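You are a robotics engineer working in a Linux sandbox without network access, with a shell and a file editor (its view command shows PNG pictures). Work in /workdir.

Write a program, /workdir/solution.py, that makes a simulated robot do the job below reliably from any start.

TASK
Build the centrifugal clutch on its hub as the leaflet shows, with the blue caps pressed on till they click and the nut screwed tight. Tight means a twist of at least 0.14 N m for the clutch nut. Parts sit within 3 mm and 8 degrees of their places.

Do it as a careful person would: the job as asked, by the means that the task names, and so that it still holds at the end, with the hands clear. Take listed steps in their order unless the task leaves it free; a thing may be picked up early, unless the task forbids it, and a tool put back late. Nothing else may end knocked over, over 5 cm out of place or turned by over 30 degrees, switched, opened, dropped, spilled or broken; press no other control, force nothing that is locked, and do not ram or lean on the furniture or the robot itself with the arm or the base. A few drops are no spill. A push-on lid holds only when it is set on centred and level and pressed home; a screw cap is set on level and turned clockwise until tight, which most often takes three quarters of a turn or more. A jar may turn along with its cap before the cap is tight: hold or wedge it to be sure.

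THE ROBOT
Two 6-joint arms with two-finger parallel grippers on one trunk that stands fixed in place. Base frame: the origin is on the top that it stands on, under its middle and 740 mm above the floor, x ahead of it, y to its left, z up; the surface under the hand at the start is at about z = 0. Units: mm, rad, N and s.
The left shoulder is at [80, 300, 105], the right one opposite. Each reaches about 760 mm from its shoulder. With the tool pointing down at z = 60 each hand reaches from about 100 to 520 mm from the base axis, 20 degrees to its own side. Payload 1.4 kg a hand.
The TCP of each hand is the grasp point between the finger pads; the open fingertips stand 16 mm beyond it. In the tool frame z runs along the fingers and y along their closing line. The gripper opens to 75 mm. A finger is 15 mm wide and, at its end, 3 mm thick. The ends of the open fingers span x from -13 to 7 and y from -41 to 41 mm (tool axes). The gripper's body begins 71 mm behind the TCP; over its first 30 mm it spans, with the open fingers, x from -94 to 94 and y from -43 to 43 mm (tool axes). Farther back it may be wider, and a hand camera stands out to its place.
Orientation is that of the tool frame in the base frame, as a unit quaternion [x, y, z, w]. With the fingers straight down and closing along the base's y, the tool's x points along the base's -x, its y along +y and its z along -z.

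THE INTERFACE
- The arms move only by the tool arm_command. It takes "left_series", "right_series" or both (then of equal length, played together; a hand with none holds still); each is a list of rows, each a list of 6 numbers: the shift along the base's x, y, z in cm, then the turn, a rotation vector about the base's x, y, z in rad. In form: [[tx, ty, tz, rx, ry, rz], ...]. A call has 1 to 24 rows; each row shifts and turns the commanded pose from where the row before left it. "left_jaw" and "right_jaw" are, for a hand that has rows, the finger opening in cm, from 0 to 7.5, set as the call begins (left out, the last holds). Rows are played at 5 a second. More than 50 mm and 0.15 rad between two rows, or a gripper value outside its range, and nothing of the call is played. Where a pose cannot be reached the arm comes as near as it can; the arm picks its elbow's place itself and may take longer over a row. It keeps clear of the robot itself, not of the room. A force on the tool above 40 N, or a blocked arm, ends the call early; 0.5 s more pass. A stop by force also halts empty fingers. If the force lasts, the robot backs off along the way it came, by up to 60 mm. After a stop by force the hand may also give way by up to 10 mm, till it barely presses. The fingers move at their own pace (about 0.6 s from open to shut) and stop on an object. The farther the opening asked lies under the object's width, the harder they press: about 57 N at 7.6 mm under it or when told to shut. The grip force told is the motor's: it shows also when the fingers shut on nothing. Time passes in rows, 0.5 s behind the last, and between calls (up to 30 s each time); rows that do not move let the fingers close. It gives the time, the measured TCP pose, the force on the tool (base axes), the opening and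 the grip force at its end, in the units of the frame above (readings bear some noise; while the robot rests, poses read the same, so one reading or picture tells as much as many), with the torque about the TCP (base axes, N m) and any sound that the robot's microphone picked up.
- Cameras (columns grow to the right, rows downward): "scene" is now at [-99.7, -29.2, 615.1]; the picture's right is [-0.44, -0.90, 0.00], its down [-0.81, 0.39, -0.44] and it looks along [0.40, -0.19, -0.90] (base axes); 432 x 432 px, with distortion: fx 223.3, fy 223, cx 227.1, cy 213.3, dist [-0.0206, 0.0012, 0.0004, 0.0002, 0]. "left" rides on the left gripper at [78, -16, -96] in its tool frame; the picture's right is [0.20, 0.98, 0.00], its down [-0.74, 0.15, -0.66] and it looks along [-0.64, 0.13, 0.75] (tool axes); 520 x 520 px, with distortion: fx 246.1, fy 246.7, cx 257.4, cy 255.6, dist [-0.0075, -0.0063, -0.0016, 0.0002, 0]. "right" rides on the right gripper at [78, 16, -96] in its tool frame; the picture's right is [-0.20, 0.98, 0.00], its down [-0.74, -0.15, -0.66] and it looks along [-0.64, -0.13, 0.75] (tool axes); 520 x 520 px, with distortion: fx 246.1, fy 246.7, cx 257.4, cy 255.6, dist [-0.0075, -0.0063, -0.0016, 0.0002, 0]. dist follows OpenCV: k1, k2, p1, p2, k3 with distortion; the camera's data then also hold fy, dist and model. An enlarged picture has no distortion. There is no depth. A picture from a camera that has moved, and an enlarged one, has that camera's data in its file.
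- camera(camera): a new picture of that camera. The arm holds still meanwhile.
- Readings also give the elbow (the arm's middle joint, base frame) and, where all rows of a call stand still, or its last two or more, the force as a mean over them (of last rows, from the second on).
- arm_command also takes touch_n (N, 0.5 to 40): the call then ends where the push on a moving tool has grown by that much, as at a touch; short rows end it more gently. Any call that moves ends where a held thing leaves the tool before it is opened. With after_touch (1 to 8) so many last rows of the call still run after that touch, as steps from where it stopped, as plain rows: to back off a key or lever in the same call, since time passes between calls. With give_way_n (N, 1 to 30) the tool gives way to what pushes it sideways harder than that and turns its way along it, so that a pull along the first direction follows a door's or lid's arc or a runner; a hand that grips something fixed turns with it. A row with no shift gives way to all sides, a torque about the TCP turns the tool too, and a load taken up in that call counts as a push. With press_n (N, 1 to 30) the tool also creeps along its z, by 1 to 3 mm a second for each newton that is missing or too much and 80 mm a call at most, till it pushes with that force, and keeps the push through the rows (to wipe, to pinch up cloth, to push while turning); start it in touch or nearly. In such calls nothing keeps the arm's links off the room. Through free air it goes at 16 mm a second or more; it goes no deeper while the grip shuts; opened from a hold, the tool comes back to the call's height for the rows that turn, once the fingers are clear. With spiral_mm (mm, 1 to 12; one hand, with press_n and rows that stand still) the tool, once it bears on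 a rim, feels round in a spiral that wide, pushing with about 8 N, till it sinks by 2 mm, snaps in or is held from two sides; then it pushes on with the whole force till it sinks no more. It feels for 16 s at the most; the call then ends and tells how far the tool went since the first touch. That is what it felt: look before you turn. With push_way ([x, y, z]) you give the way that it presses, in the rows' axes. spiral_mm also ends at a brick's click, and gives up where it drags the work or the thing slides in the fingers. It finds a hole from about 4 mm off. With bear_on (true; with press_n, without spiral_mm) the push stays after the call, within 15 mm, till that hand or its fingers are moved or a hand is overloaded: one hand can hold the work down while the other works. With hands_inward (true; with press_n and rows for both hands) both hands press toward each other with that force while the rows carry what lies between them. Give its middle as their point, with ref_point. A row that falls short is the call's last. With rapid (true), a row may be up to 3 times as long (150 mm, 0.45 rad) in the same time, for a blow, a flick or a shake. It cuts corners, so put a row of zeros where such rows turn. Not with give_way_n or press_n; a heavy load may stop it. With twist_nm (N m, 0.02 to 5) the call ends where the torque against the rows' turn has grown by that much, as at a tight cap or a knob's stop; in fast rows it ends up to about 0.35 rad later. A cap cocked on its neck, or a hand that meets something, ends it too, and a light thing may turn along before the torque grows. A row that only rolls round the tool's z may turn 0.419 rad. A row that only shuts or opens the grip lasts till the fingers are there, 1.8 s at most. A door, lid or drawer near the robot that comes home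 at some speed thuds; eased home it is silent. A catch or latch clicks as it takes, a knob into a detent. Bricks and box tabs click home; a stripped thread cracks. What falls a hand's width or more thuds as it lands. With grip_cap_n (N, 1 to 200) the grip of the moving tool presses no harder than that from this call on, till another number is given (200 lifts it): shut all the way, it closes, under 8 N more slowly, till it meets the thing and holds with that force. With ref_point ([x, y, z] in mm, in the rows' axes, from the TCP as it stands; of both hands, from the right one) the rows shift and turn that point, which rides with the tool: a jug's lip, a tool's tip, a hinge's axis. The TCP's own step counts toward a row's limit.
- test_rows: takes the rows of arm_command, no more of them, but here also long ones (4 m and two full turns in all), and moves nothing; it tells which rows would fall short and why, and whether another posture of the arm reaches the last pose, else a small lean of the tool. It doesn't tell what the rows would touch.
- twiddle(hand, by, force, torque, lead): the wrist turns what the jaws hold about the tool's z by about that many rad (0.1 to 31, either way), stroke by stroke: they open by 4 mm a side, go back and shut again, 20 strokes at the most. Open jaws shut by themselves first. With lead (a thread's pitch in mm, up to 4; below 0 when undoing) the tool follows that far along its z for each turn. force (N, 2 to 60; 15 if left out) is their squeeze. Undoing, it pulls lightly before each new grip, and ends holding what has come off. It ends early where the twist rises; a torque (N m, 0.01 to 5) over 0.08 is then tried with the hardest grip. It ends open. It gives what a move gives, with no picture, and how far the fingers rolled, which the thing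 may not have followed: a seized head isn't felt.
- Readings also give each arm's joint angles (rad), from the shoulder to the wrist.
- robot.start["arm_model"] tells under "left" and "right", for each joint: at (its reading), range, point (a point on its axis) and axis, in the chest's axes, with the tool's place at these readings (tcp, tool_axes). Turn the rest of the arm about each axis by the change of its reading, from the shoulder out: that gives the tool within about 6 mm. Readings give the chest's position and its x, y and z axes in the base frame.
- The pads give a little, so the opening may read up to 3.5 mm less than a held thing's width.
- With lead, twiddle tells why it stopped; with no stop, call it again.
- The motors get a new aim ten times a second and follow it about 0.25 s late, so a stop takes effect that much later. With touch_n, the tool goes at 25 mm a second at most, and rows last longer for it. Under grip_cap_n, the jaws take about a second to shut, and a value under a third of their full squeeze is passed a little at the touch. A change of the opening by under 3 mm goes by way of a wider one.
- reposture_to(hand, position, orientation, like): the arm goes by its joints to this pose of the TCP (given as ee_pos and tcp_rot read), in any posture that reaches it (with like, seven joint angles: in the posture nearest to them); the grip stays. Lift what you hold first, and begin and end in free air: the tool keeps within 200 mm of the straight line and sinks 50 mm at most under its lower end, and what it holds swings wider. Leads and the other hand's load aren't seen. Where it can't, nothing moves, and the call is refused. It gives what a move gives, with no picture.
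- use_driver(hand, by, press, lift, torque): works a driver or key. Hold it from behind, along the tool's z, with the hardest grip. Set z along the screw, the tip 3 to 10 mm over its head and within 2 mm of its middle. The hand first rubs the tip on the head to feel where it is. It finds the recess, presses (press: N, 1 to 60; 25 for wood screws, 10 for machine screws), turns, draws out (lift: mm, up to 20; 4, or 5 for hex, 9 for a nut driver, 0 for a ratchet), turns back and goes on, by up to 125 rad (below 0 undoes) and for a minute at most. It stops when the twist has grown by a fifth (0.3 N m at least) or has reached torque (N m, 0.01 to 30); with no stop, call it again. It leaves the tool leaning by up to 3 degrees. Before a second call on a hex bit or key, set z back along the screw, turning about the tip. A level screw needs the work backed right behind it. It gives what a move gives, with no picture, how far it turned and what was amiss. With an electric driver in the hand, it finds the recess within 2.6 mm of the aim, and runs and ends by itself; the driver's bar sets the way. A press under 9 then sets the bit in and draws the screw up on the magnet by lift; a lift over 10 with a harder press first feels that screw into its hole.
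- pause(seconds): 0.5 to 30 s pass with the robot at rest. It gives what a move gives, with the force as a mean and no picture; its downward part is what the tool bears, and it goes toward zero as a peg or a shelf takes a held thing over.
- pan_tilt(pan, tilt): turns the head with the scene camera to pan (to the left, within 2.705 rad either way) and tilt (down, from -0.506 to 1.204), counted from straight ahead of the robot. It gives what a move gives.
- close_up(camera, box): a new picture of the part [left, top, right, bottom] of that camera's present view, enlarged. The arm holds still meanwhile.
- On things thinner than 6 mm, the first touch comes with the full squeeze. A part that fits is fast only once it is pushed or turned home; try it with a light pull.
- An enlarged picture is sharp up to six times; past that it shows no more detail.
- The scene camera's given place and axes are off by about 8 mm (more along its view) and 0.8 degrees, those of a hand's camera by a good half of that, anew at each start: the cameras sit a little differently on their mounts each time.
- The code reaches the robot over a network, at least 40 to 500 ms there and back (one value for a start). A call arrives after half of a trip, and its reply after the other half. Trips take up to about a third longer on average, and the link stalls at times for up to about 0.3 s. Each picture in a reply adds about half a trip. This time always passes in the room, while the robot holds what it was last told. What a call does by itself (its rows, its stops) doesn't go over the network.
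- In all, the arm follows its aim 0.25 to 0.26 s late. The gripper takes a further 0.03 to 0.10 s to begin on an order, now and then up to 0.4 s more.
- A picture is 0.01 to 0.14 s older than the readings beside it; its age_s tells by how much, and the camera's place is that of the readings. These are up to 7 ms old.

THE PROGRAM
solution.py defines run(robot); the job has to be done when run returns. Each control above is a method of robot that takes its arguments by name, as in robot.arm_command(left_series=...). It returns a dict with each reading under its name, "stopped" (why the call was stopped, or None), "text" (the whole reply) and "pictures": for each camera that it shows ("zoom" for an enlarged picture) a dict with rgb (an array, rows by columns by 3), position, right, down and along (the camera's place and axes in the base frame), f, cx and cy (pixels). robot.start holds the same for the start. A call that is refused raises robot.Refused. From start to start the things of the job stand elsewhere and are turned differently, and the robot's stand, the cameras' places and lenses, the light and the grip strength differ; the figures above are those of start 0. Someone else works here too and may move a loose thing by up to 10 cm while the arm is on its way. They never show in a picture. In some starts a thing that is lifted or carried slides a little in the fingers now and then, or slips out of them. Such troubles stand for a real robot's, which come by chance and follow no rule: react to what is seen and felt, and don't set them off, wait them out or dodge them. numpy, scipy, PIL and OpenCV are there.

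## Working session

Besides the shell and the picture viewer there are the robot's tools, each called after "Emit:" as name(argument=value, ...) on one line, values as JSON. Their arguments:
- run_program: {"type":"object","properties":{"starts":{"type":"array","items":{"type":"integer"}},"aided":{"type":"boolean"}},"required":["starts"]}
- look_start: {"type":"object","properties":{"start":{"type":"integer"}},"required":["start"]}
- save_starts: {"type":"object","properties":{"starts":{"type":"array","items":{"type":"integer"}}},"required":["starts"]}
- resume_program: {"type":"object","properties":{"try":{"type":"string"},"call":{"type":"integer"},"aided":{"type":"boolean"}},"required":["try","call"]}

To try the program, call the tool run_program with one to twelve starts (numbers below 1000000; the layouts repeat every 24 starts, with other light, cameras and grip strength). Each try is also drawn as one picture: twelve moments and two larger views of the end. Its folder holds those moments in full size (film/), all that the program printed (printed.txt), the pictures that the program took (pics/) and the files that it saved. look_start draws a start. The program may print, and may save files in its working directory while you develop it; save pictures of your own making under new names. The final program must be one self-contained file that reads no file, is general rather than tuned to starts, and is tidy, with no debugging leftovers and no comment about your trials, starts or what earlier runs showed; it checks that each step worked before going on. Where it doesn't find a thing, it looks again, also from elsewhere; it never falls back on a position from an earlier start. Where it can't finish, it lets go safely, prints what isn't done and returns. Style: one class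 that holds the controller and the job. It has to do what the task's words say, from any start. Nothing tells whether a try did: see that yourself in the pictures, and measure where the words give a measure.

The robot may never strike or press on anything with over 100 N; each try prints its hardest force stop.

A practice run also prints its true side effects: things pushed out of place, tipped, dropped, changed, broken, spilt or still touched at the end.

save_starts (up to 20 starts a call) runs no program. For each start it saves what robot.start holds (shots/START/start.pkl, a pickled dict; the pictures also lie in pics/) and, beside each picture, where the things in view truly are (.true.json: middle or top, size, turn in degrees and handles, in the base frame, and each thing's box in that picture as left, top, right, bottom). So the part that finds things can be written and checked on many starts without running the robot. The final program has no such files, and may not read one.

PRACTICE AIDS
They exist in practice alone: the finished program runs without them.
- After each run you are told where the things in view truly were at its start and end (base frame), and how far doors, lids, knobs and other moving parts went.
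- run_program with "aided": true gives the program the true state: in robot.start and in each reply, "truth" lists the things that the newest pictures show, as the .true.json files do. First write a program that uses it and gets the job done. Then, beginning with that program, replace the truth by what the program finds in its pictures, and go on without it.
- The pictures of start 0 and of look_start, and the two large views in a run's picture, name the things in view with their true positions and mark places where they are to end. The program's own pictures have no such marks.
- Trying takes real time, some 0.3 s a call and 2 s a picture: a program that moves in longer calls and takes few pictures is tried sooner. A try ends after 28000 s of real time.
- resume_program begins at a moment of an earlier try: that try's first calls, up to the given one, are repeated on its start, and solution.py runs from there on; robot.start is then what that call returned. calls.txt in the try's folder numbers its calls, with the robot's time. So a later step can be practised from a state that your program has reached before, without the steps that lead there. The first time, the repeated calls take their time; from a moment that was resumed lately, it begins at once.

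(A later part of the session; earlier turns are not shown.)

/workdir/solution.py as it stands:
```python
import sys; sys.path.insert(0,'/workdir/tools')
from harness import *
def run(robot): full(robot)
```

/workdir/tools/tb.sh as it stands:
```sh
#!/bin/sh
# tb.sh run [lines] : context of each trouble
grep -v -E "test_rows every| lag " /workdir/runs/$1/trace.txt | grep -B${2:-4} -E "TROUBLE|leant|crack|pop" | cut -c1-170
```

Emit:
run_program(starts=[240,241,245,246,248,249,251,253,254,256,261,263])

```text
start 240: the program ran to its end; ended at 862 s after 677 calls; force stops 0; side effects: none; picture: runs/054_start240/film.png
truly, at the start (base frame, mm): bronze pivot bush middle [431.0, 49.0, 8.0], turned -32.0 degrees; clutch shoe middle [165.0, -340.0, 8.0], turned -107.0 degrees; clutch shoe middle [434.0, -150.0, 8.0], turned 77.0 degrees; bronze pivot bush middle [255.0, 162.0, 17.0], turned -33.0 degrees; clutch shoe middle [249.0, -364.0, 8.0], turned -4.0 degrees; side plate middle [129.0, -520.0, 6.0], turned 174.0 degrees; needle bearing middle [311.0, -258.0, 24.0], turned 56.0 degrees; sprocket drum middle [451.0, -295.0, 24.0], turned 9.0 degrees; thrust washer middle [313.0, 38.0, 16.0], turned -103.0 degrees; blue retaining cap middle [250.0, 111.0, 14.0], turned -120.0 degrees; blue retaining cap middle [106.0, 170.0, 5.0], turned 134.0 degrees; clutch nut middle [264.0, -263.0, 8.0], turned 19.0 degrees; hand cleaner tin middle [665.0, 270.0, 50.0], turned -100.0 degrees; clutch leaflet middle [629.0, -130.0, 133.0], turned -90.0 degrees; rusty recoil spring middle [570.0, 520.0, 7.0], turned -90.0 degrees; gasket set carton middle [675.0, -630.0, 55.0], turned -94.0 degrees
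truly, at the end (base frame, mm): needle bearing middle [310.0, -130.0, 65.0], turned 169.0 degrees; sprocket drum middle [309.0, -130.0, 65.0], turned 14.0 degrees; thrust washer middle [310.0, -131.0, 91.0], turned 92.0 degrees; clutch nut middle [310.0, -130.0, 100.0], turned 162.0 degrees
Trying again: the damper is not where it was seen.
The clutch is built.

start 241: the program ran to its end; ended at 717 s after 579 calls; force stops 0; side effects: none; picture: runs/054_start241/film.png
truly, at the start (base frame, mm): rubber damper middle [490.0, 273.0, 7.0], turned -43.0 degrees; clutch shoe middle [446.0, 13.0, 8.0], turned -15.0 degrees; rubber damper middle [346.0, 141.0, 15.0], turned -12.0 degrees; clutch shoe middle [462.0, -85.0, 8.0], turned 162.0 degrees; rubber damper middle [437.0, 255.0, 7.0], turned -130.0 degrees; clutch shoe middle [129.0, 13.0, 8.0], turned -135.0 degrees; side plate middle [234.0, -325.0, 6.0], turned -159.0 degrees; needle bearing middle [292.0, -126.0, 24.0], turned 54.0 degrees; sprocket drum middle [411.0, -319.0, 24.0], turned -8.0 degrees; thrust washer middle [354.0, 241.0, 11.0], turned -88.0 degrees; blue retaining cap middle [438.0, 174.0, 5.0], turned 81.0 degrees; blue retaining cap middle [496.0, 235.0, 5.0], turned -71.0 degrees; clutch nut middle [273.0, -52.0, 8.0], turned 117.0 degrees; cylinder head middle [445.0, -555.0, 12.0], turned -90.0 degrees; gasket set carton middle [675.0, -430.0, 55.0], turned -94.0 degrees; copper head gasket middle [258.0, -560.0, 18.0], turned -90.0 degrees
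truly, at the end (base frame, mm): rubber damper middle [301.0, 107.0, 46.0], turned -149.0 degrees; rubber damper middle [346.0, 59.0, 46.0], turned -46.0 degrees; rubber damper middle [283.0, 44.0, 46.0], turned 174.0 degrees; sprocket drum middle [310.0, 69.0, 65.0], turned 74.0 degrees; thrust washer middle [310.0, 70.0, 91.0], turned -157.0 degrees; blue retaining cap middle [319.0, 34.0, 63.0], turned 24.0 degrees; blue retaining cap middle [337.0, 96.0, 63.0], turned -88.0 degrees; clutch nut middle [310.0, 70.0, 100.0], turned -162.0 degrees
The clutch is built.

start 245: the program ran to its end; ended at 890 s after 683 calls; force stops 0; side effects: none; picture: runs/054_start245/film.png
truly, at the start (base frame, mm): rubber damper middle [420.0, 238.0, 7.0], turned 68.0 degrees; clutch shoe middle [442.0, 20.0, 8.0], turned 41.0 degrees; bronze pivot bush middle [358.0, 280.0, 17.0], turned 82.0 degrees; clutch shoe middle [143.0, 3.0, 8.0], turned -4.0 degrees; rubber damper middle [312.0, -152.0, 7.0], turned 152.0 degrees; clutch shoe middle [125.0, -128.0, 8.0], turned 173.0 degrees; side plate middle [228.0, -375.0, 6.0], turned 85.0 degrees; needle bearing middle [224.0, 62.0, 24.0], turned 63.0 degrees; sprocket drum middle [370.0, -339.0, 24.0], turned 118.0 degrees; thrust washer middle [306.0, 181.0, 15.0], turned -68.0 degrees; blue retaining cap middle [360.0, 353.0, 5.0], turned 176.0 degrees; clutch nut middle [422.0, 125.0, 8.0], turned -105.0 degrees; hand cleaner tin middle [665.0, 370.0, 50.0], turned -100.0 degrees; clutch leaflet middle [608.0, -27.0, 133.0], turned -93.0 degrees; gasket set carton middle [675.0, -530.0, 55.0], turned -94.0 degrees; cylinder head middle [445.0, -655.0, 12.0], turned -90.0 degrees
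truly, at the end (base frame, mm): rubber damper middle [346.0, -40.0, 46.0], turned 11.0 degrees; bronze pivot bush middle [337.0, -4.0, 47.0], turned 30.0 degrees; needle bearing middle [310.0, -30.0, 65.0], turned 44.0 degrees; sprocket drum middle [309.0, -30.0, 65.0], turned -136.0 degrees; thrust washer middle [310.0, -29.0, 91.0], turned -124.0 degrees; blue retaining cap middle [337.0, -4.0, 63.0], turned -129.0 degrees; clutch nut middle [310.0, -30.0, 100.0], turned -76.0 degrees
Trying again: the right arm was stopped: stopped in row 8 (right hand): the held thing left the tool; the commanded pose is now the measured one.
Trying again: the left arm was stopped: stopped in row 3 (left hand): the held thing left the tool; the commanded pose is now the measured one.
The clutch is built.

start 246: the program ran to its end; ended at 898 s after 626 calls; force stops 0; side effects: none; picture: runs/054_start246/film.png
truly, at the start (base frame, mm): bronze pivot bush middle [324.0, 267.0, 8.0], turned 84.0 degrees; clutch shoe middle [166.0, -59.0, 8.0], turned -35.0 degrees; bronze pivot bush middle [438.0, 107.0, 8.0], turned 79.0 degrees; rubber damper middle [418.0, -76.0, 7.0], turned -89.0 degrees; clutch shoe middle [159.0, -163.0, 8.0], turned 2.0 degrees; clutch shoe middle [468.0, -191.0, 8.0], turned -38.0 degrees; side plate middle [213.0, -448.0, 6.0], turned -131.0 degrees; needle bearing middle [469.0, -11.0, 24.0], turned 22.0 degrees; sprocket drum middle [390.0, -397.0, 24.0], turned -130.0 degrees; thrust washer middle [275.0, 34.0, 16.0], turned -95.0 degrees; blue retaining cap middle [469.0, 163.0, 5.0], turned -75.0 degrees; clutch nut middle [330.0, 110.0, 17.0], turned -32.0 degrees; hand cleaner tin middle [665.0, 270.0,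 50.0], turned -100.0 degrees; clutch leaflet middle [629.0, -130.0, 133.0], turned -90.0 degrees; rusty recoil spring middle [570.0, 520.0, 7.0], turned -90.0 degrees; scrap tray middle [170.0, 515.0, 14.0], turned -90.0 degrees
truly, at the end (base frame, mm): bronze pivot bush middle [274.0, -120.0, 47.0], turned -79.0 degrees; bronze pivot bush middle [337.0, -104.0, 47.0], turned 56.0 degrees; sprocket drum middle [310.0, -131.0, 65.0], turned -106.0 degrees; thrust washer middle [310.0, -130.0, 91.0], turned -24.0 degrees; blue retaining cap middle [274.0, -120.0, 63.0], turned 118.0 degrees; clutch nut middle [310.0, -130.0, 100.0], turned 36.0 degrees
The clutch is built.

start 248: the program ran to its end; ended at 885 s after 637 calls; force stops 0; side effects: none; picture: runs/054_start248/film.png
truly, at the start (base frame, mm): bronze pivot bush middle [190.0, 77.0, 8.0], turned -156.0 degrees; clutch shoe middle [116.0, -147.0, 8.0], turned 97.0 degrees; bronze pivot bush middle [168.0, -80.0, 8.0], turned 141.0 degrees; rubber damper middle [470.0, 89.0, 7.0], turned 102.0 degrees; clutch shoe middle [290.0, -242.0, 8.0], turned 131.0 degrees; bronze pivot bush middle [201.0, 1.0, 8.0], turned -101.0 degrees; clutch shoe middle [347.0, -415.0, 8.0], turned 50.0 degrees; side plate middle [201.0, -364.0, 6.0], turned 2.0 degrees; needle bearing middle [140.0, 122.0, 24.0], turned -28.0 degrees; sprocket drum middle [427.0, -201.0, 24.0], turned -107.0 degrees; thrust washer middle [249.0, 86.0, 11.0], turned -86.0 degrees; blue retaining cap middle [223.0, 177.0, 14.0], turned -155.0 degrees; blue retaining cap middle [107.0, 175.0, 5.0], turned -118.0 degrees; clutch nut middle [328.0, 321.0, 8.0], turned 18.0 degrees; hand cleaner tin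 middle [665.0, 320.0, 50.0], turned -100.0 degrees; clutch leaflet middle [615.0, -68.0, 133.0], turned -92.0 degrees
truly, at the end (base frame, mm): rubber damper middle [301.0, -43.0, 46.0], turned -132.0 degrees; sprocket drum middle [310.0, -81.0, 65.0], turned -106.0 degrees; thrust washer middle [310.0, -80.0, 91.0], turned -154.0 degrees; clutch nut middle [310.0, -80.0, 100.0], turned 46.0 degrees
The clutch is built.

start 249: the program ran to its end; ended at 1247 s after 752 calls; force stops 0; side effects: none; picture: runs/054_start249/film.png
truly, at the start (base frame, mm): rubber damper middle [411.0, 148.0, 7.0], turned 27.0 degrees; clutch shoe middle [444.0, -29.0, 8.0], turned 7.0 degrees; bronze pivot bush middle [468.0, 144.0, 8.0], turned -96.0 degrees; clutch shoe middle [260.0, -73.0, 8.0], turned -53.0 degrees; clutch shoe middle [352.0, -77.0, 8.0], turned 19.0 degrees; side plate middle [157.0, -189.0, 6.0], turned 77.0 degrees; needle bearing middle [225.0, 134.0, 24.0], turned -80.0 degrees; sprocket drum middle [393.0, -267.0, 24.0], turned 21.0 degrees; thrust washer middle [316.0, 277.0, 11.0], turned -68.0 degrees; blue retaining cap middle [510.0, 323.0, 5.0], turned -167.0 degrees; blue retaining cap middle [412.0, 83.0, 5.0], turned -101.0 degrees; clutch nut middle [192.0, 281.0, 8.0], turned 176.0 degrees; cylinder head middle [445.0, -555.0, 12.0], turned -90.0 degrees; clutch leaflet middle [602.0, 60.0, 133.0], turned -91.0 degrees; gasket set carton middle [675.0, -430.0, 55.0], turned -94.0 degrees; copper head gasket middle [258.0, -560.0, 18.0], turned -90.0 degrees
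truly, at the end (base frame, mm): clutch shoe middle [336.0, 51.0, 47.0], turned -90.0 degrees; clutch shoe middle [313.0, 102.0, 47.0], turned 31.0 degrees; clutch shoe middle [281.0, 57.0, 47.0], turned 150.0 degrees; side plate middle [311.0, 70.0, 61.0], turned 150.0 degrees; needle bearing middle [310.0, 70.0, 65.0], turned -85.0 degrees; sprocket drum middle [310.0, 70.0, 65.0], turned 104.0 degrees; thrust washer middle [310.0, 70.0, 91.0], turned 165.0 degrees; blue retaining cap middle [337.0, 96.0, 63.0], turned 173.0 degrees; blue retaining cap middle [274.0, 81.0, 64.0], turned -94.0 degrees; blue retaining cap middle [319.0, 34.0, 63.0], turned 179.0 degrees; clutch nut middle [310.0, 70.0, 100.0], turned -158.0 degrees
Trying again: the bush is not where it was seen.
The clutch is built.

start 251: the program ran to its end; ended at 1178 s after 667 calls; force stops 0; side effects: none; picture: runs/054_start251/film.png
truly, at the start (base frame, mm): bronze pivot bush middle [396.0, 385.0, 6.0], turned -98.0 degrees; rubber damper middle [397.0, 187.0, 7.0], turned 135.0 degrees; clutch shoe middle [447.0, 71.0, 8.0], turned -82.0 degrees; bronze pivot bush middle [100.0, 91.0, 8.0], turned -13.0 degrees; rubber damper middle [445.0, 245.0, 7.0], turned 147.0 degrees; clutch shoe middle [160.0, 66.0, 8.0], turned -8.0 degrees; bronze pivot bush middle [453.0, 372.0, 8.0], turned -74.0 degrees; clutch shoe middle [413.0, -66.0, 8.0], turned -112.0 degrees; side plate middle [290.0, -149.0, 6.0], turned -43.0 degrees; needle bearing middle [442.0, 191.0, 24.0], turned -114.0 degrees; sprocket drum middle [502.0, -233.0, 24.0], turned -100.0 degrees; thrust washer middle [251.0, 243.0, 11.0], turned -95.0 degrees; blue retaining cap middle [308.0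, 309.0, 14.0], turned 77.0 degrees; blue retaining cap middle [189.0, 247.0, 5.0], turned -115.0 degrees; blue retaining cap middle [398.0, 154.0, 5.0], turned -149.0 degrees; clutch nut middle [239.0, 173.0, 8.0], turned 175.0 degrees
truly, at the end (base frame, mm): bronze pivot bush middle [273.0, 80.0, 47.0], turned 122.0 degrees; rubber damper middle [346.0, 59.0, 46.0], turned 154.0 degrees; sprocket drum middle [310.0, 69.0, 65.0], turned -16.0 degrees; thrust washer middle [309.0, 70.0, 91.0], turned 119.0 degrees; blue retaining cap middle [319.0, 34.0, 64.0], turned 51.0 degrees; clutch nut middle [310.0, 70.0, 100.0], turned -161.0 degrees
Trying again: the bush is not where it was seen.
The clutch is built.

start 253: the program ran to its end; ended at 753 s after 598 calls; force stops 0; side effects: none; picture: runs/054_start253/film.png
truly, at the start (base frame, mm): rubber damper middle [138.0, 142.0, 7.0], turned -161.0 degrees; clutch shoe middle [173.0, -92.0, 8.0], turned -63.0 degrees; clutch shoe middle [435.0, -104.0, 8.0], turned 68.0 degrees; bronze pivot bush middle [206.0, -225.0, 8.0], turned 113.0 degrees; clutch shoe middle [393.0, -209.0, 8.0], turned -109.0 degrees; side plate middle [228.0, -382.0, 6.0], turned 23.0 degrees; needle bearing middle [128.0, 25.0, 24.0], turned -89.0 degrees; sprocket drum middle [434.0, -425.0, 24.0], turned -10.0 degrees; thrust washer middle [325.0, 107.0, 11.0], turned -125.0 degrees; blue retaining cap middle [305.0, 186.0, 14.0], turned -32.0 degrees; blue retaining cap middle [490.0, 238.0, 5.0], turned -26.0 degrees; blue retaining cap middle [276.0, 329.0, 5.0], turned 18.0 degrees; clutch nut middle [213.0, 126.0, 17.0], turned -92.0 degrees; hand cleaner tin middle [665.0, 320.0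, 50.0], turned -100.0 degrees; clutch leaflet middle [607.0, -102.0, 133.0], turned -90.0 degrees; rusty recoil spring middle [570.0, 570.0, 7.0], turned -90.0 degrees
truly, at the end (base frame, mm): needle bearing middle [310.0, -80.0, 65.0], turned -23.0 degrees; sprocket drum middle [310.0, -80.0, 65.0], turned 75.0 degrees; thrust washer middle [311.0, -80.0, 91.0], turned 48.0 degrees; blue retaining cap middle [319.0, -117.0, 64.0], turned 122.0 degrees; blue retaining cap middle [337.0, -54.0, 63.0], turned 45.0 degrees; blue retaining cap middle [274.0, -70.0, 63.0], turned -169.0 degrees; clutch nut middle [310.0, -80.0, 100.0], turned 53.0 degrees
The clutch is built.

start 254: the program ran to its end; ended at 1159 s after 788 calls; force stops 0; side effects: none; picture: runs/054_start254/film.png
truly, at the start (base frame, mm): clutch shoe middle [414.0, 273.0, 8.0], turned 75.0 degrees; clutch shoe middle [47.0, 158.0, 8.0], turned -113.0 degrees; clutch shoe middle [357.0, 138.0, 8.0], turned 29.0 degrees; side plate middle [150.0, 45.0, 6.0], turned 101.0 degrees; needle bearing middle [449.0, 204.0, 24.0], turned -51.0 degrees; sprocket drum middle [373.0, 22.0, 24.0], turned 87.0 degrees; thrust washer middle [267.0, 517.0, 11.0], turned -68.0 degrees; clutch nut middle [379.0, 395.0, 8.0], turned -108.0 degrees; cylinder head middle [395.0, -305.0, 12.0], turned -90.0 degrees; thick head washer middle [295.0, -293.0, 19.0], turned -90.0 degrees; thick head washer middle [295.0, -341.0, 19.0], turned -90.0 degrees; finned cylinder middle [395.0, -422.0, 28.0], turned -90.0 degrees; thick head washer middle [295.0, -389.0, 19.0], turned -90.0 degrees; clutch leaflet middle [579.0, 320.0, 133.0], turned -90.0 degrees; copper head gasket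 middle [208.0, -310.0, 18.0], turned -90.0 degrees; gasket set carton middle [625.0, -180.0, 55.0], turned -94.0 degrees
truly, at the end (base frame, mm): clutch shoe middle [230.0, 306.0, 47.0], turned 150.0 degrees; clutch shoe middle [287.0, 301.0, 47.0], turned -90.0 degrees; clutch shoe middle [263.0, 352.0, 47.0], turned 29.0 degrees; side plate middle [261.0, 320.0, 61.0], turned 150.0 degrees; needle bearing middle [260.0, 320.0, 65.0], turned 53.0 degrees; sprocket drum middle [260.0, 319.0, 65.0], turned 105.0 degrees; thrust washer middle [260.0, 321.0, 91.0], turned -166.0 degrees; blue retaining cap middle [224.0, 330.0, 63.0], turned -14.0 degrees; blue retaining cap middle [287.0, 346.0, 63.0], turned -88.0 degrees; blue retaining cap middle [269.0, 284.0, 63.0], turned -89.0 degrees; clutch nut middle [260.0, 320.0, 100.0], turned 12.0 degrees
Trying again: the damper is not where it was seen.
The clutch is built.

start 256: the program ran to its end; ended at 1185 s after 758 calls; force stops 0; side effects: none; picture: runs/054_start256/film.png
truly, at the start (base frame, mm): rubber damper middle [427.0, 115.0, 7.0], turned 151.0 degrees; clutch shoe middle [178.0, -266.0, 8.0], turned -84.0 degrees; bronze pivot bush middle [146.0, 235.0, 8.0], turned 43.0 degrees; rubber damper middle [329.0, -269.0, 7.0], turned 115.0 degrees; clutch shoe middle [188.0, 10.0, 8.0], turned 126.0 degrees; clutch shoe middle [471.0, 27.0, 8.0], turned 82.0 degrees; side plate middle [297.0, -422.0, 6.0], turned 37.0 degrees; needle bearing middle [324.0, 102.0, 33.0], turned -123.0 degrees; sprocket drum middle [453.0, -476.0, 24.0], turned -167.0 degrees; thrust washer middle [272.0, 42.0, 15.0], turned -88.0 degrees; blue retaining cap middle [333.0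, 289.0, 5.0], turned -120.0 degrees; blue retaining cap middle [496.0, 143.0, 5.0], turned -123.0 degrees; blue retaining cap middle [438.0, -133.0, 5.0], turned -73.0 degrees; clutch nut middle [467.0, -69.0, 8.0], turned -172.0 degrees; hand cleaner tin middle [665.0, 270.0, 50.0], turned -100.0 degrees; rusty recoil spring middle [570.0, 520.0, 7.0], turned -90.0 degrees
truly, at the end (base frame, mm): rubber damper middle [283.0, -156.0, 46.0], turned -75.0 degrees; clutch shoe middle [280.0, -144.0, 47.0], turned 150.0 degrees; sprocket drum middle [311.0, -130.0, 65.0], turned -136.0 degrees; thrust washer middle [309.0, -130.0, 91.0], turned -56.0 degrees; blue retaining cap middle [274.0, -120.0, 63.0], turned 63.0 degrees; blue retaining cap middle [319.0, -166.0, 63.0], turned -109.0 degrees; clutch nut middle [310.0, -130.0, 100.0], turned -142.0 degrees
Trying again: the bush is not where it was seen.
Trying again: the left hand does not find the hub.
The clutch is built.

start 261: the program ran to its end; ended at 798 s after 597 calls; force stops 0; side effects: none; picture: runs/054_start261/film.png
truly, at the start (base frame, mm): clutch shoe middle [202.0, -305.0, 8.0], turned -59.0 degrees; clutch shoe middle [422.0, -196.0, 8.0], turned 98.0 degrees; bronze pivot bush middle [425.0, -122.0, 8.0], turned -64.0 degrees; clutch shoe middle [171.0, -187.0, 8.0], turned 141.0 degrees; side plate middle [125.0, -454.0, 6.0], turned 32.0 degrees; needle bearing middle [413.0, 250.0, 24.0], turned 45.0 degrees; sprocket drum middle [320.0, -449.0, 24.0], turned 9.0 degrees; thrust washer middle [304.0, 71.0, 15.0], turned -54.0 degrees; blue retaining cap middle [317.0, -234.0, 5.0], turned 27.0 degrees; clutch nut middle [452.0, 81.0, 8.0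], turned -96.0 degrees; clutch leaflet middle [596.0, -122.0, 133.0], turned -90.0 degrees; hand cleaner tin middle [665.0, 270.0, 50.0], turned -100.0 degrees; rusty recoil spring middle [570.0, 520.0, 7.0], turned -90.0 degrees; scrap tray middle [170.0, 515.0, 14.0], turned -90.0 degrees; gasket set carton middle [675.0, -630.0, 55.0], turned -94.0 degrees
truly, at the end (base frame, mm): needle bearing middle [310.0, -130.0, 65.0], turned -162.0 degrees; sprocket drum middle [309.0, -130.0, 65.0], turned 44.0 degrees; thrust washer middle [310.0, -130.0, 91.0], turned 166.0 degrees; clutch nut middle [310.0, -130.0, 100.0], turned 37.0 degrees
The clutch is built.

start 263: the program ran to its end; ended at 1116 s after 765 calls; force stops 0; side effects: none; picture: runs/054_start263/film.png
truly, at the start (base frame, mm): bronze pivot bush middle [218.0, 209.0, 17.0], turned -169.0 degrees; clutch shoe middle [153.0, -255.0, 8.0], turned 88.0 degrees; rubber damper middle [397.0, 143.0, 6.0], turned -91.0 degrees; clutch shoe middle [267.0, -342.0, 8.0], turned 106.0 degrees; bronze pivot bush middle [310.0, 295.0, 8.0], turned 149.0 degrees; rubber damper middle [418.0, -122.0, 7.0], turned -86.0 degrees; clutch shoe middle [358.0, -338.0, 8.0], turned 78.0 degrees; side plate middle [132.0, -459.0, 6.0], turned 29.0 degrees; needle bearing middle [283.0, 240.0, 11.0], turned 0.0 degrees; sprocket drum middle [433.0, -523.0, 24.0], turned -151.0 degrees; thrust washer middle [293.0, 76.0, 15.0], turned -74.0 degrees; blue retaining cap middle [473.0, 40.0, 5.0], turned 28.0 degrees; clutch nut middle [446.0, 240.0, 8.0], turned 28.0 degrees; clutch leaflet middle [613.0, -125.0, 133.0], turned -91.0 degrees; hand cleaner tin middle [665.0, 270.0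, 50.0], turned -100.0 degrees; rusty recoil spring middle [570.0, 520.0, 7.0], turned -90.0 degrees
truly, at the end (base frame, mm): needle bearing middle [310.0, -130.0, 65.0], turned -25.0 degrees; sprocket drum middle [310.0, -130.0, 65.0], turned -76.0 degrees; thrust washer middle [310.0, -130.0, 91.0], turned -47.0 degrees; clutch nut middle [310.0, -130.0, 100.0], turned 40.0 degrees
Trying again: the right arm was stopped: stopped in row 7 (right hand): the held thing left the tool; the commanded pose is now the measured one.
The clutch is built.
```

```bash
cd /workdir; for r in 053_start235 054_start249 054_start251 054_start253; do echo == $r; awk '/pick cap/{f=1} /pick bearing/{f=0} f&&/heard|INSPECT|pressed|lowered/' runs/$r/trace.txt | cut -c1-100; grep -h heard runs/$r/trace.txt | cut -d' ' -f1,4- | tr '\n' ';'; echo; done | head -90
```

```text
== 053_start235
392 lowered 61.90 59.26 [1.2 2.1 1.6] 12.10
393 lowered 60.50 59.03 [2.4 2.4 3.8] 12.10
398 INSPECT cap [-0.3 -0.0 1.9] 0.41
401 TEXT arm_command heard: snap
403 pressed [-0.1 0.4 1.7 0.0 -0.2 -0.3] [3.3 2.9 3.2]
426 lowered 61.90 59.20 [-0.2 -2.4 2.7] 12.00
427 lowered 60.50 59.08 [0.1 -1.7 3.4] 12.00
432 INSPECT cap [0.1 -0.2 1.5] 0.37
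438 pressed [-0.3 1.2 2.3 -0.3 -0.2 0.0] [0.1 -0.8 3.0]
439 pressed [0.0 1.2 2.7 -0.7 -0.2 0.0] [1.5 -5.4 8.2]
440 TEXT arm_command heard: snap
440 pressed [0.2 1.0 4.0 -0.8 -0.3 0.0] [0.4 -4.3 9.5]
459 lowered 61.90 58.89 [1.8 -3.1 2.6] 12.10
460 lowered 60.50 58.61 [1.8 -2.8 3.6] 12.10
465 INSPECT cap [0.2 -0.1 1.9] 0.54
470 pressed [0.1 0.2 1.9 -0.2 0.1 -0.2] [1.7 -2.4 4.5]
471 pressed [0.6 -0.2 2.2 -0.6 0.7 -0.2] [0.9 -2.0 6.1]
472 pressed [0.5 -0.7 2.5 -1.1 0.8 -0.3] [1.0 -0.6 8.1]
473 TEXT arm_command heard: snap
473 pressed [0.6 -1.0 3.7 -1.5 1.0 -0.2] [0.7 -1.7 10.4]
401 heard: snap;440 heard: snap;473 heard: snap;
== 054_start249
399 lowered 61.90 58.91 [2.6 -1.7 3.5] 12.20
400 lowered 60.50 58.82 [0.8 -1.8 4.5] 12.20
405 INSPECT cap [0.2 -0.1 2.1] 0.41
411 pressed [-0.4 1.0 1.6 -0.1 0.1 -0.0] [-0.5 -0.1 1.7]
412 pressed [-0.0 1.1 2.0 -0.6 -0.2 0.0] [1.9 -3.3 7.7]
413 TEXT arm_command heard: snap
413 pressed [0.2 0.6 3.3 -1.2 -0.2 0.1] [0.7 -0.8 7.5]
440 lowered 61.90 60.35 [0.1 0.1 1.6] 12.20
441 lowered 60.50 59.35 [0.2 -1.0 3.0] 12.20
446 INSPECT cap [-0.0 0.1 2.2] 0.41
451 pressed [0.3 -0.3 1.8 0.1 0.1 -0.2] [3.2 -2.5 6.3]
452 TEXT arm_command heard: snap
452 pressed [0.8 -0.4 3.2 -0.2 -0.8 -0.2] [2.3 -1.0 7.5]
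527 lowered 61.90 58.72 [0.4 1.7 1.5] 12.20
528 lowered 60.50 58.49 [0.9 1.7 3.0] 12.20
533 INSPECT cap [-0.2 -0.0 2.2] 0.63
536 TEXT arm_command heard: snap
537 pressed [0.4 0.7 1.2 0.5 0.2 0.1] [2.4 3.3 4.2]
413 heard: snap;452 heard: snap;536 heard: snap;
== 054_start251
396 lowered 61.90 59.03 [1.6 -2.3 2.8] 12.00
397 lowered 60.50 58.83 [3.4 -3.2 5.6] 12.00
399 TEXT arm_command heard: snap
402 INSPECT cap [-0.1 0.4 2.2] 0.32
407 pressed [0.0 -0.1 1.8 0.1 0.0 0.0] [3.9 -3.5 4.4]
408 pressed [0.3 -0.2 2.1 -0.6 -0.2 0.0] [2.0 -2.8 5.9]
409 pressed [0.6 -0.1 2.6 -1.1 -0.1 0.0] [1.4 -1.6 8.7]
410 pressed [0.6 -0.2 3.0 -1.6 -0.3 0.1] [1.5 -2.8 12.7]
432 lowered 61.90 60.78 [-0.9 -0.1 1.0] 12.00
433 lowered 60.50 59.06 [-1.4 0.5 1.2] 12.00
438 INSPECT cap [-0.1 0.3 1.9] 0.41
444 pressed [-1.4 -0.5 2.2 0.2 -0.4 0.0] [1.7 -0.9 2.6]
445 pressed [-1.0 -0.3 2.7 0.2 -1.0 -0.1] [1.0 0.3 4.5]
446 TEXT arm_command heard: snap
446 pressed [-1.5 -0.3 4.0 0.2 -1.3 0.0] [3.3 -2.9 9.6]
466 lowered 61.90 59.59 [0.7 -1.4 3.4] 12.00
467 lowered 60.50 59.50 [1.4 -0.9 4.8] 12.00
472 INSPECT cap [-0.0 -0.0 1.6] 0.38
476 pressed [-0.4 0.3 2.8 0.0 -0.0 0.2] [0.1 -1.0 3.6]
477 TEXT arm_command heard: snap
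477 pressed [0.1 0.1 4.2 -0.0 -0.3 0.1] [1.6 -2.2 6.5]
399 heard: snap;446 heard: snap;477 heard: snap;
== 054_start253
315 lowered 61.90 59.20 [1.2 -5.5 4.4] 12.30
316 lowered 60.50 59.06 [0.8 -2.3 3.9] 12.30
321 INSPECT cap [0.1 -0.4 1.6] 0.37
326 pressed [0.3 0.6 2.3 -0.8 0.3 -0.1] [0.8 -2.1 3.6]
327 pressed [0.7 0.5 2.9 -1.3 0.4 -0.2] [0.0 -1.6 5.2]
328 pressed [1.1 0.6 2.8 -1.7 0.6 -0.3] [-0.3 -1.0 7.7]
329 TEXT arm_command heard: snap
329 pressed [0.3 -0.1 4.1 -1.9 0.9 -0.2] [-0.5 -0.9 9.8]
350 lowered 61.90 59.23 [0.8 -1.9 1.3] 12.30
351 lowered 60.50 59.02 [2.3 -2.7 2.2] 12.30
356 INSPECT cap [-0.0 -0.0 1.9] 0.18
362 pressed [0.0 -0.6 1.8 0.0 -0.0 0.1] [1.7 -1.6 2.8]
363 pressed [0.2 -0.4 2.4 0.9 0.2 0.2] [0.6 0.0 3.7]
364 pressed [0.8 -0.2 3.2 1.2 0.4 0.4] [1.9 -1.7 8.7]
365 pressed [0.6 0.1 3.6 1.9 0.5 0.3] [1.7 0.2 8.5]
366 TEXT arm_command heard: snap
366 pressed [1.4 0.3 4.6 2.0 0.9 0.3] [3.3 -1.0 11.6]
387 lowered 61.90 59.75 [-0.2 -2.0 1.8] 12.00
388 lowered 60.50 59.57 [0.2 -3.2 4.7] 12.00
390 TEXT arm_command heard: snap
393 INSPECT cap [0.4 -0.3 2.3] 0.12
400 pressed [-1.2 0.1 2.5 -0.0 -0.2 0.2] [1.7 1.4 3.9]
401 pressed [-1.4 0.1 2.9 0.0 -0.3 0.2] [4.1 2.2 9.3]
402 pressed [-0.7 0.2 3.5 0.0 -1.4 0.1] [1.6 0.4 11.9]
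```

```bash
cd /workdir && for s in 245 256 263; do echo == $s; tools/tb.sh 054_start$s 4; done; grep -c "leant" runs/054*/trace.txt | grep -v ":0"; for d in runs/054*; do echo -n "$d "; grep -c SURVEY $d/trace.txt; done | tr '\n' ' '
```

```text
== 245
234 pick shoe [0.1 -0.4 -0.2 0.2 -0.3 0.0]
235 grip 28.80 52.60
237 load 0.82 0.80 [0.3 -0.3 -0.6 0.0 0.3 1.8]
238 TEXT arm_command stopped in row 8 (right hand): the held thing left the tool; the commanded pose is now the measured one
238 TROUBLE the right arm was stopped: stopped in row 8 (right hand): the held thing left the tool; the commanded pose is now the measured one
--
290 sight 1.4 0.85 0.99 [0.4 -0.8 0.2 -0.1 -0.1 0.0]
293 pick shoe [-0.0 -0.2 0.3 0.1 0.2 -0.0]
294 grip 28.80 52.70
296 TEXT arm_command stopped in row 3 (left hand): the held thing left the tool; the commanded pose is now the measured one
296 TROUBLE the left arm was stopped: stopped in row 3 (left hand): the held thing left the tool; the commanded pose is now the measured one
== 256
34 PLAN bush 1.38 1.38
36 sight 20.3 0.88 1.00 [9.5 4.8 1.2 -0.2 -1.2 5.1]
36 PLAN bush 1.38 1.38
38 sight 7.4 0.14 1.00 [-1.1 -12.0 -27.2 -0.2 1.6 0.0]
38 TROUBLE the bush is not where it was seen
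--
101 INSPECT bush [-0.7 -0.3 1.7] 0.09
101 CK t=189 clock 136.60
101 PLAN bush 1.40 1.40
104 sight 18.2 0.60 0.94 [27.6 19.0 -16.0 3.4 -1.1 0.8]
104 TROUBLE the left hand does not find the hub
== 263
560 pick drum [0.3 0.4 0.1 0.0 -0.4 0.5]
561 grip 42.30 57.20
563 load 0.78 0.94 [0.9 0.3 -1.3 0.0 -0.2 -0.1]
564 TEXT arm_command stopped in row 7 (right hand): the held thing left the tool; the commanded pose is now the measured one
564 TROUBLE the right arm was stopped: stopped in row 7 (right hand): the held thing left the tool; the commanded pose is now the measured one
runs/054_start240 2 runs/054_start241 1 runs/054_start245 3 runs/054_start246 1 runs/054_start248 1 runs/054_start249 6 runs/054_start251 4 runs/054_start253 1 runs/054_start254 14 runs/054_start256 3 runs/054_start261 2 runs/054_start263 10 
```

```bash
cd /workdir && ls && cat tools/assemble.py && wc -l src/*.py && grep -n "12 if cap.clicked" src/*.py
```

```text
ba0.pkl
data
pics
runs
shots
solution.py
src
start0
tools
view
"""python3 tools/assemble.py [dev|resume run call]  -> writes solution.py (final by default)"""
import sys,re,glob
if len(sys.argv)>1:
    arg='' if sys.argv[1]=='dev' else ',(%r,%s)'%(sys.argv[2],sys.argv[3])
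    open('/workdir/solution.py','w').write("import sys; sys.path.insert(0,'/workdir/tools')\nfrom harness import *\ndef run(robot): full(robot%s)\n"%arg); sys.exit()
s=''.join(open(f).read() for f in sorted(glob.glob('/workdir/src/[a-z]_*.py')))
s=''.join(l for l in s.splitlines(True) if not re.match(r'\s+(note|trace|show|checkpoint)\(',l))
compile(s,'solution.py','exec'); open('/workdir/solution.py','w').write(s); print(len(s.splitlines()),'lines; longest',max(map(len,s.splitlines())))
   380 src/a_geom.py
   284 src/b_models.py
   114 src/c_arm.py
   222 src/d_survey.py
   935 src/e_job.py
  1935 total
src/e_job.py:771:            if self.clicked() or abs(self.reading[arm.side + "_ft_force"][2] - idle) > (12 if cap.clicked else 20):
```

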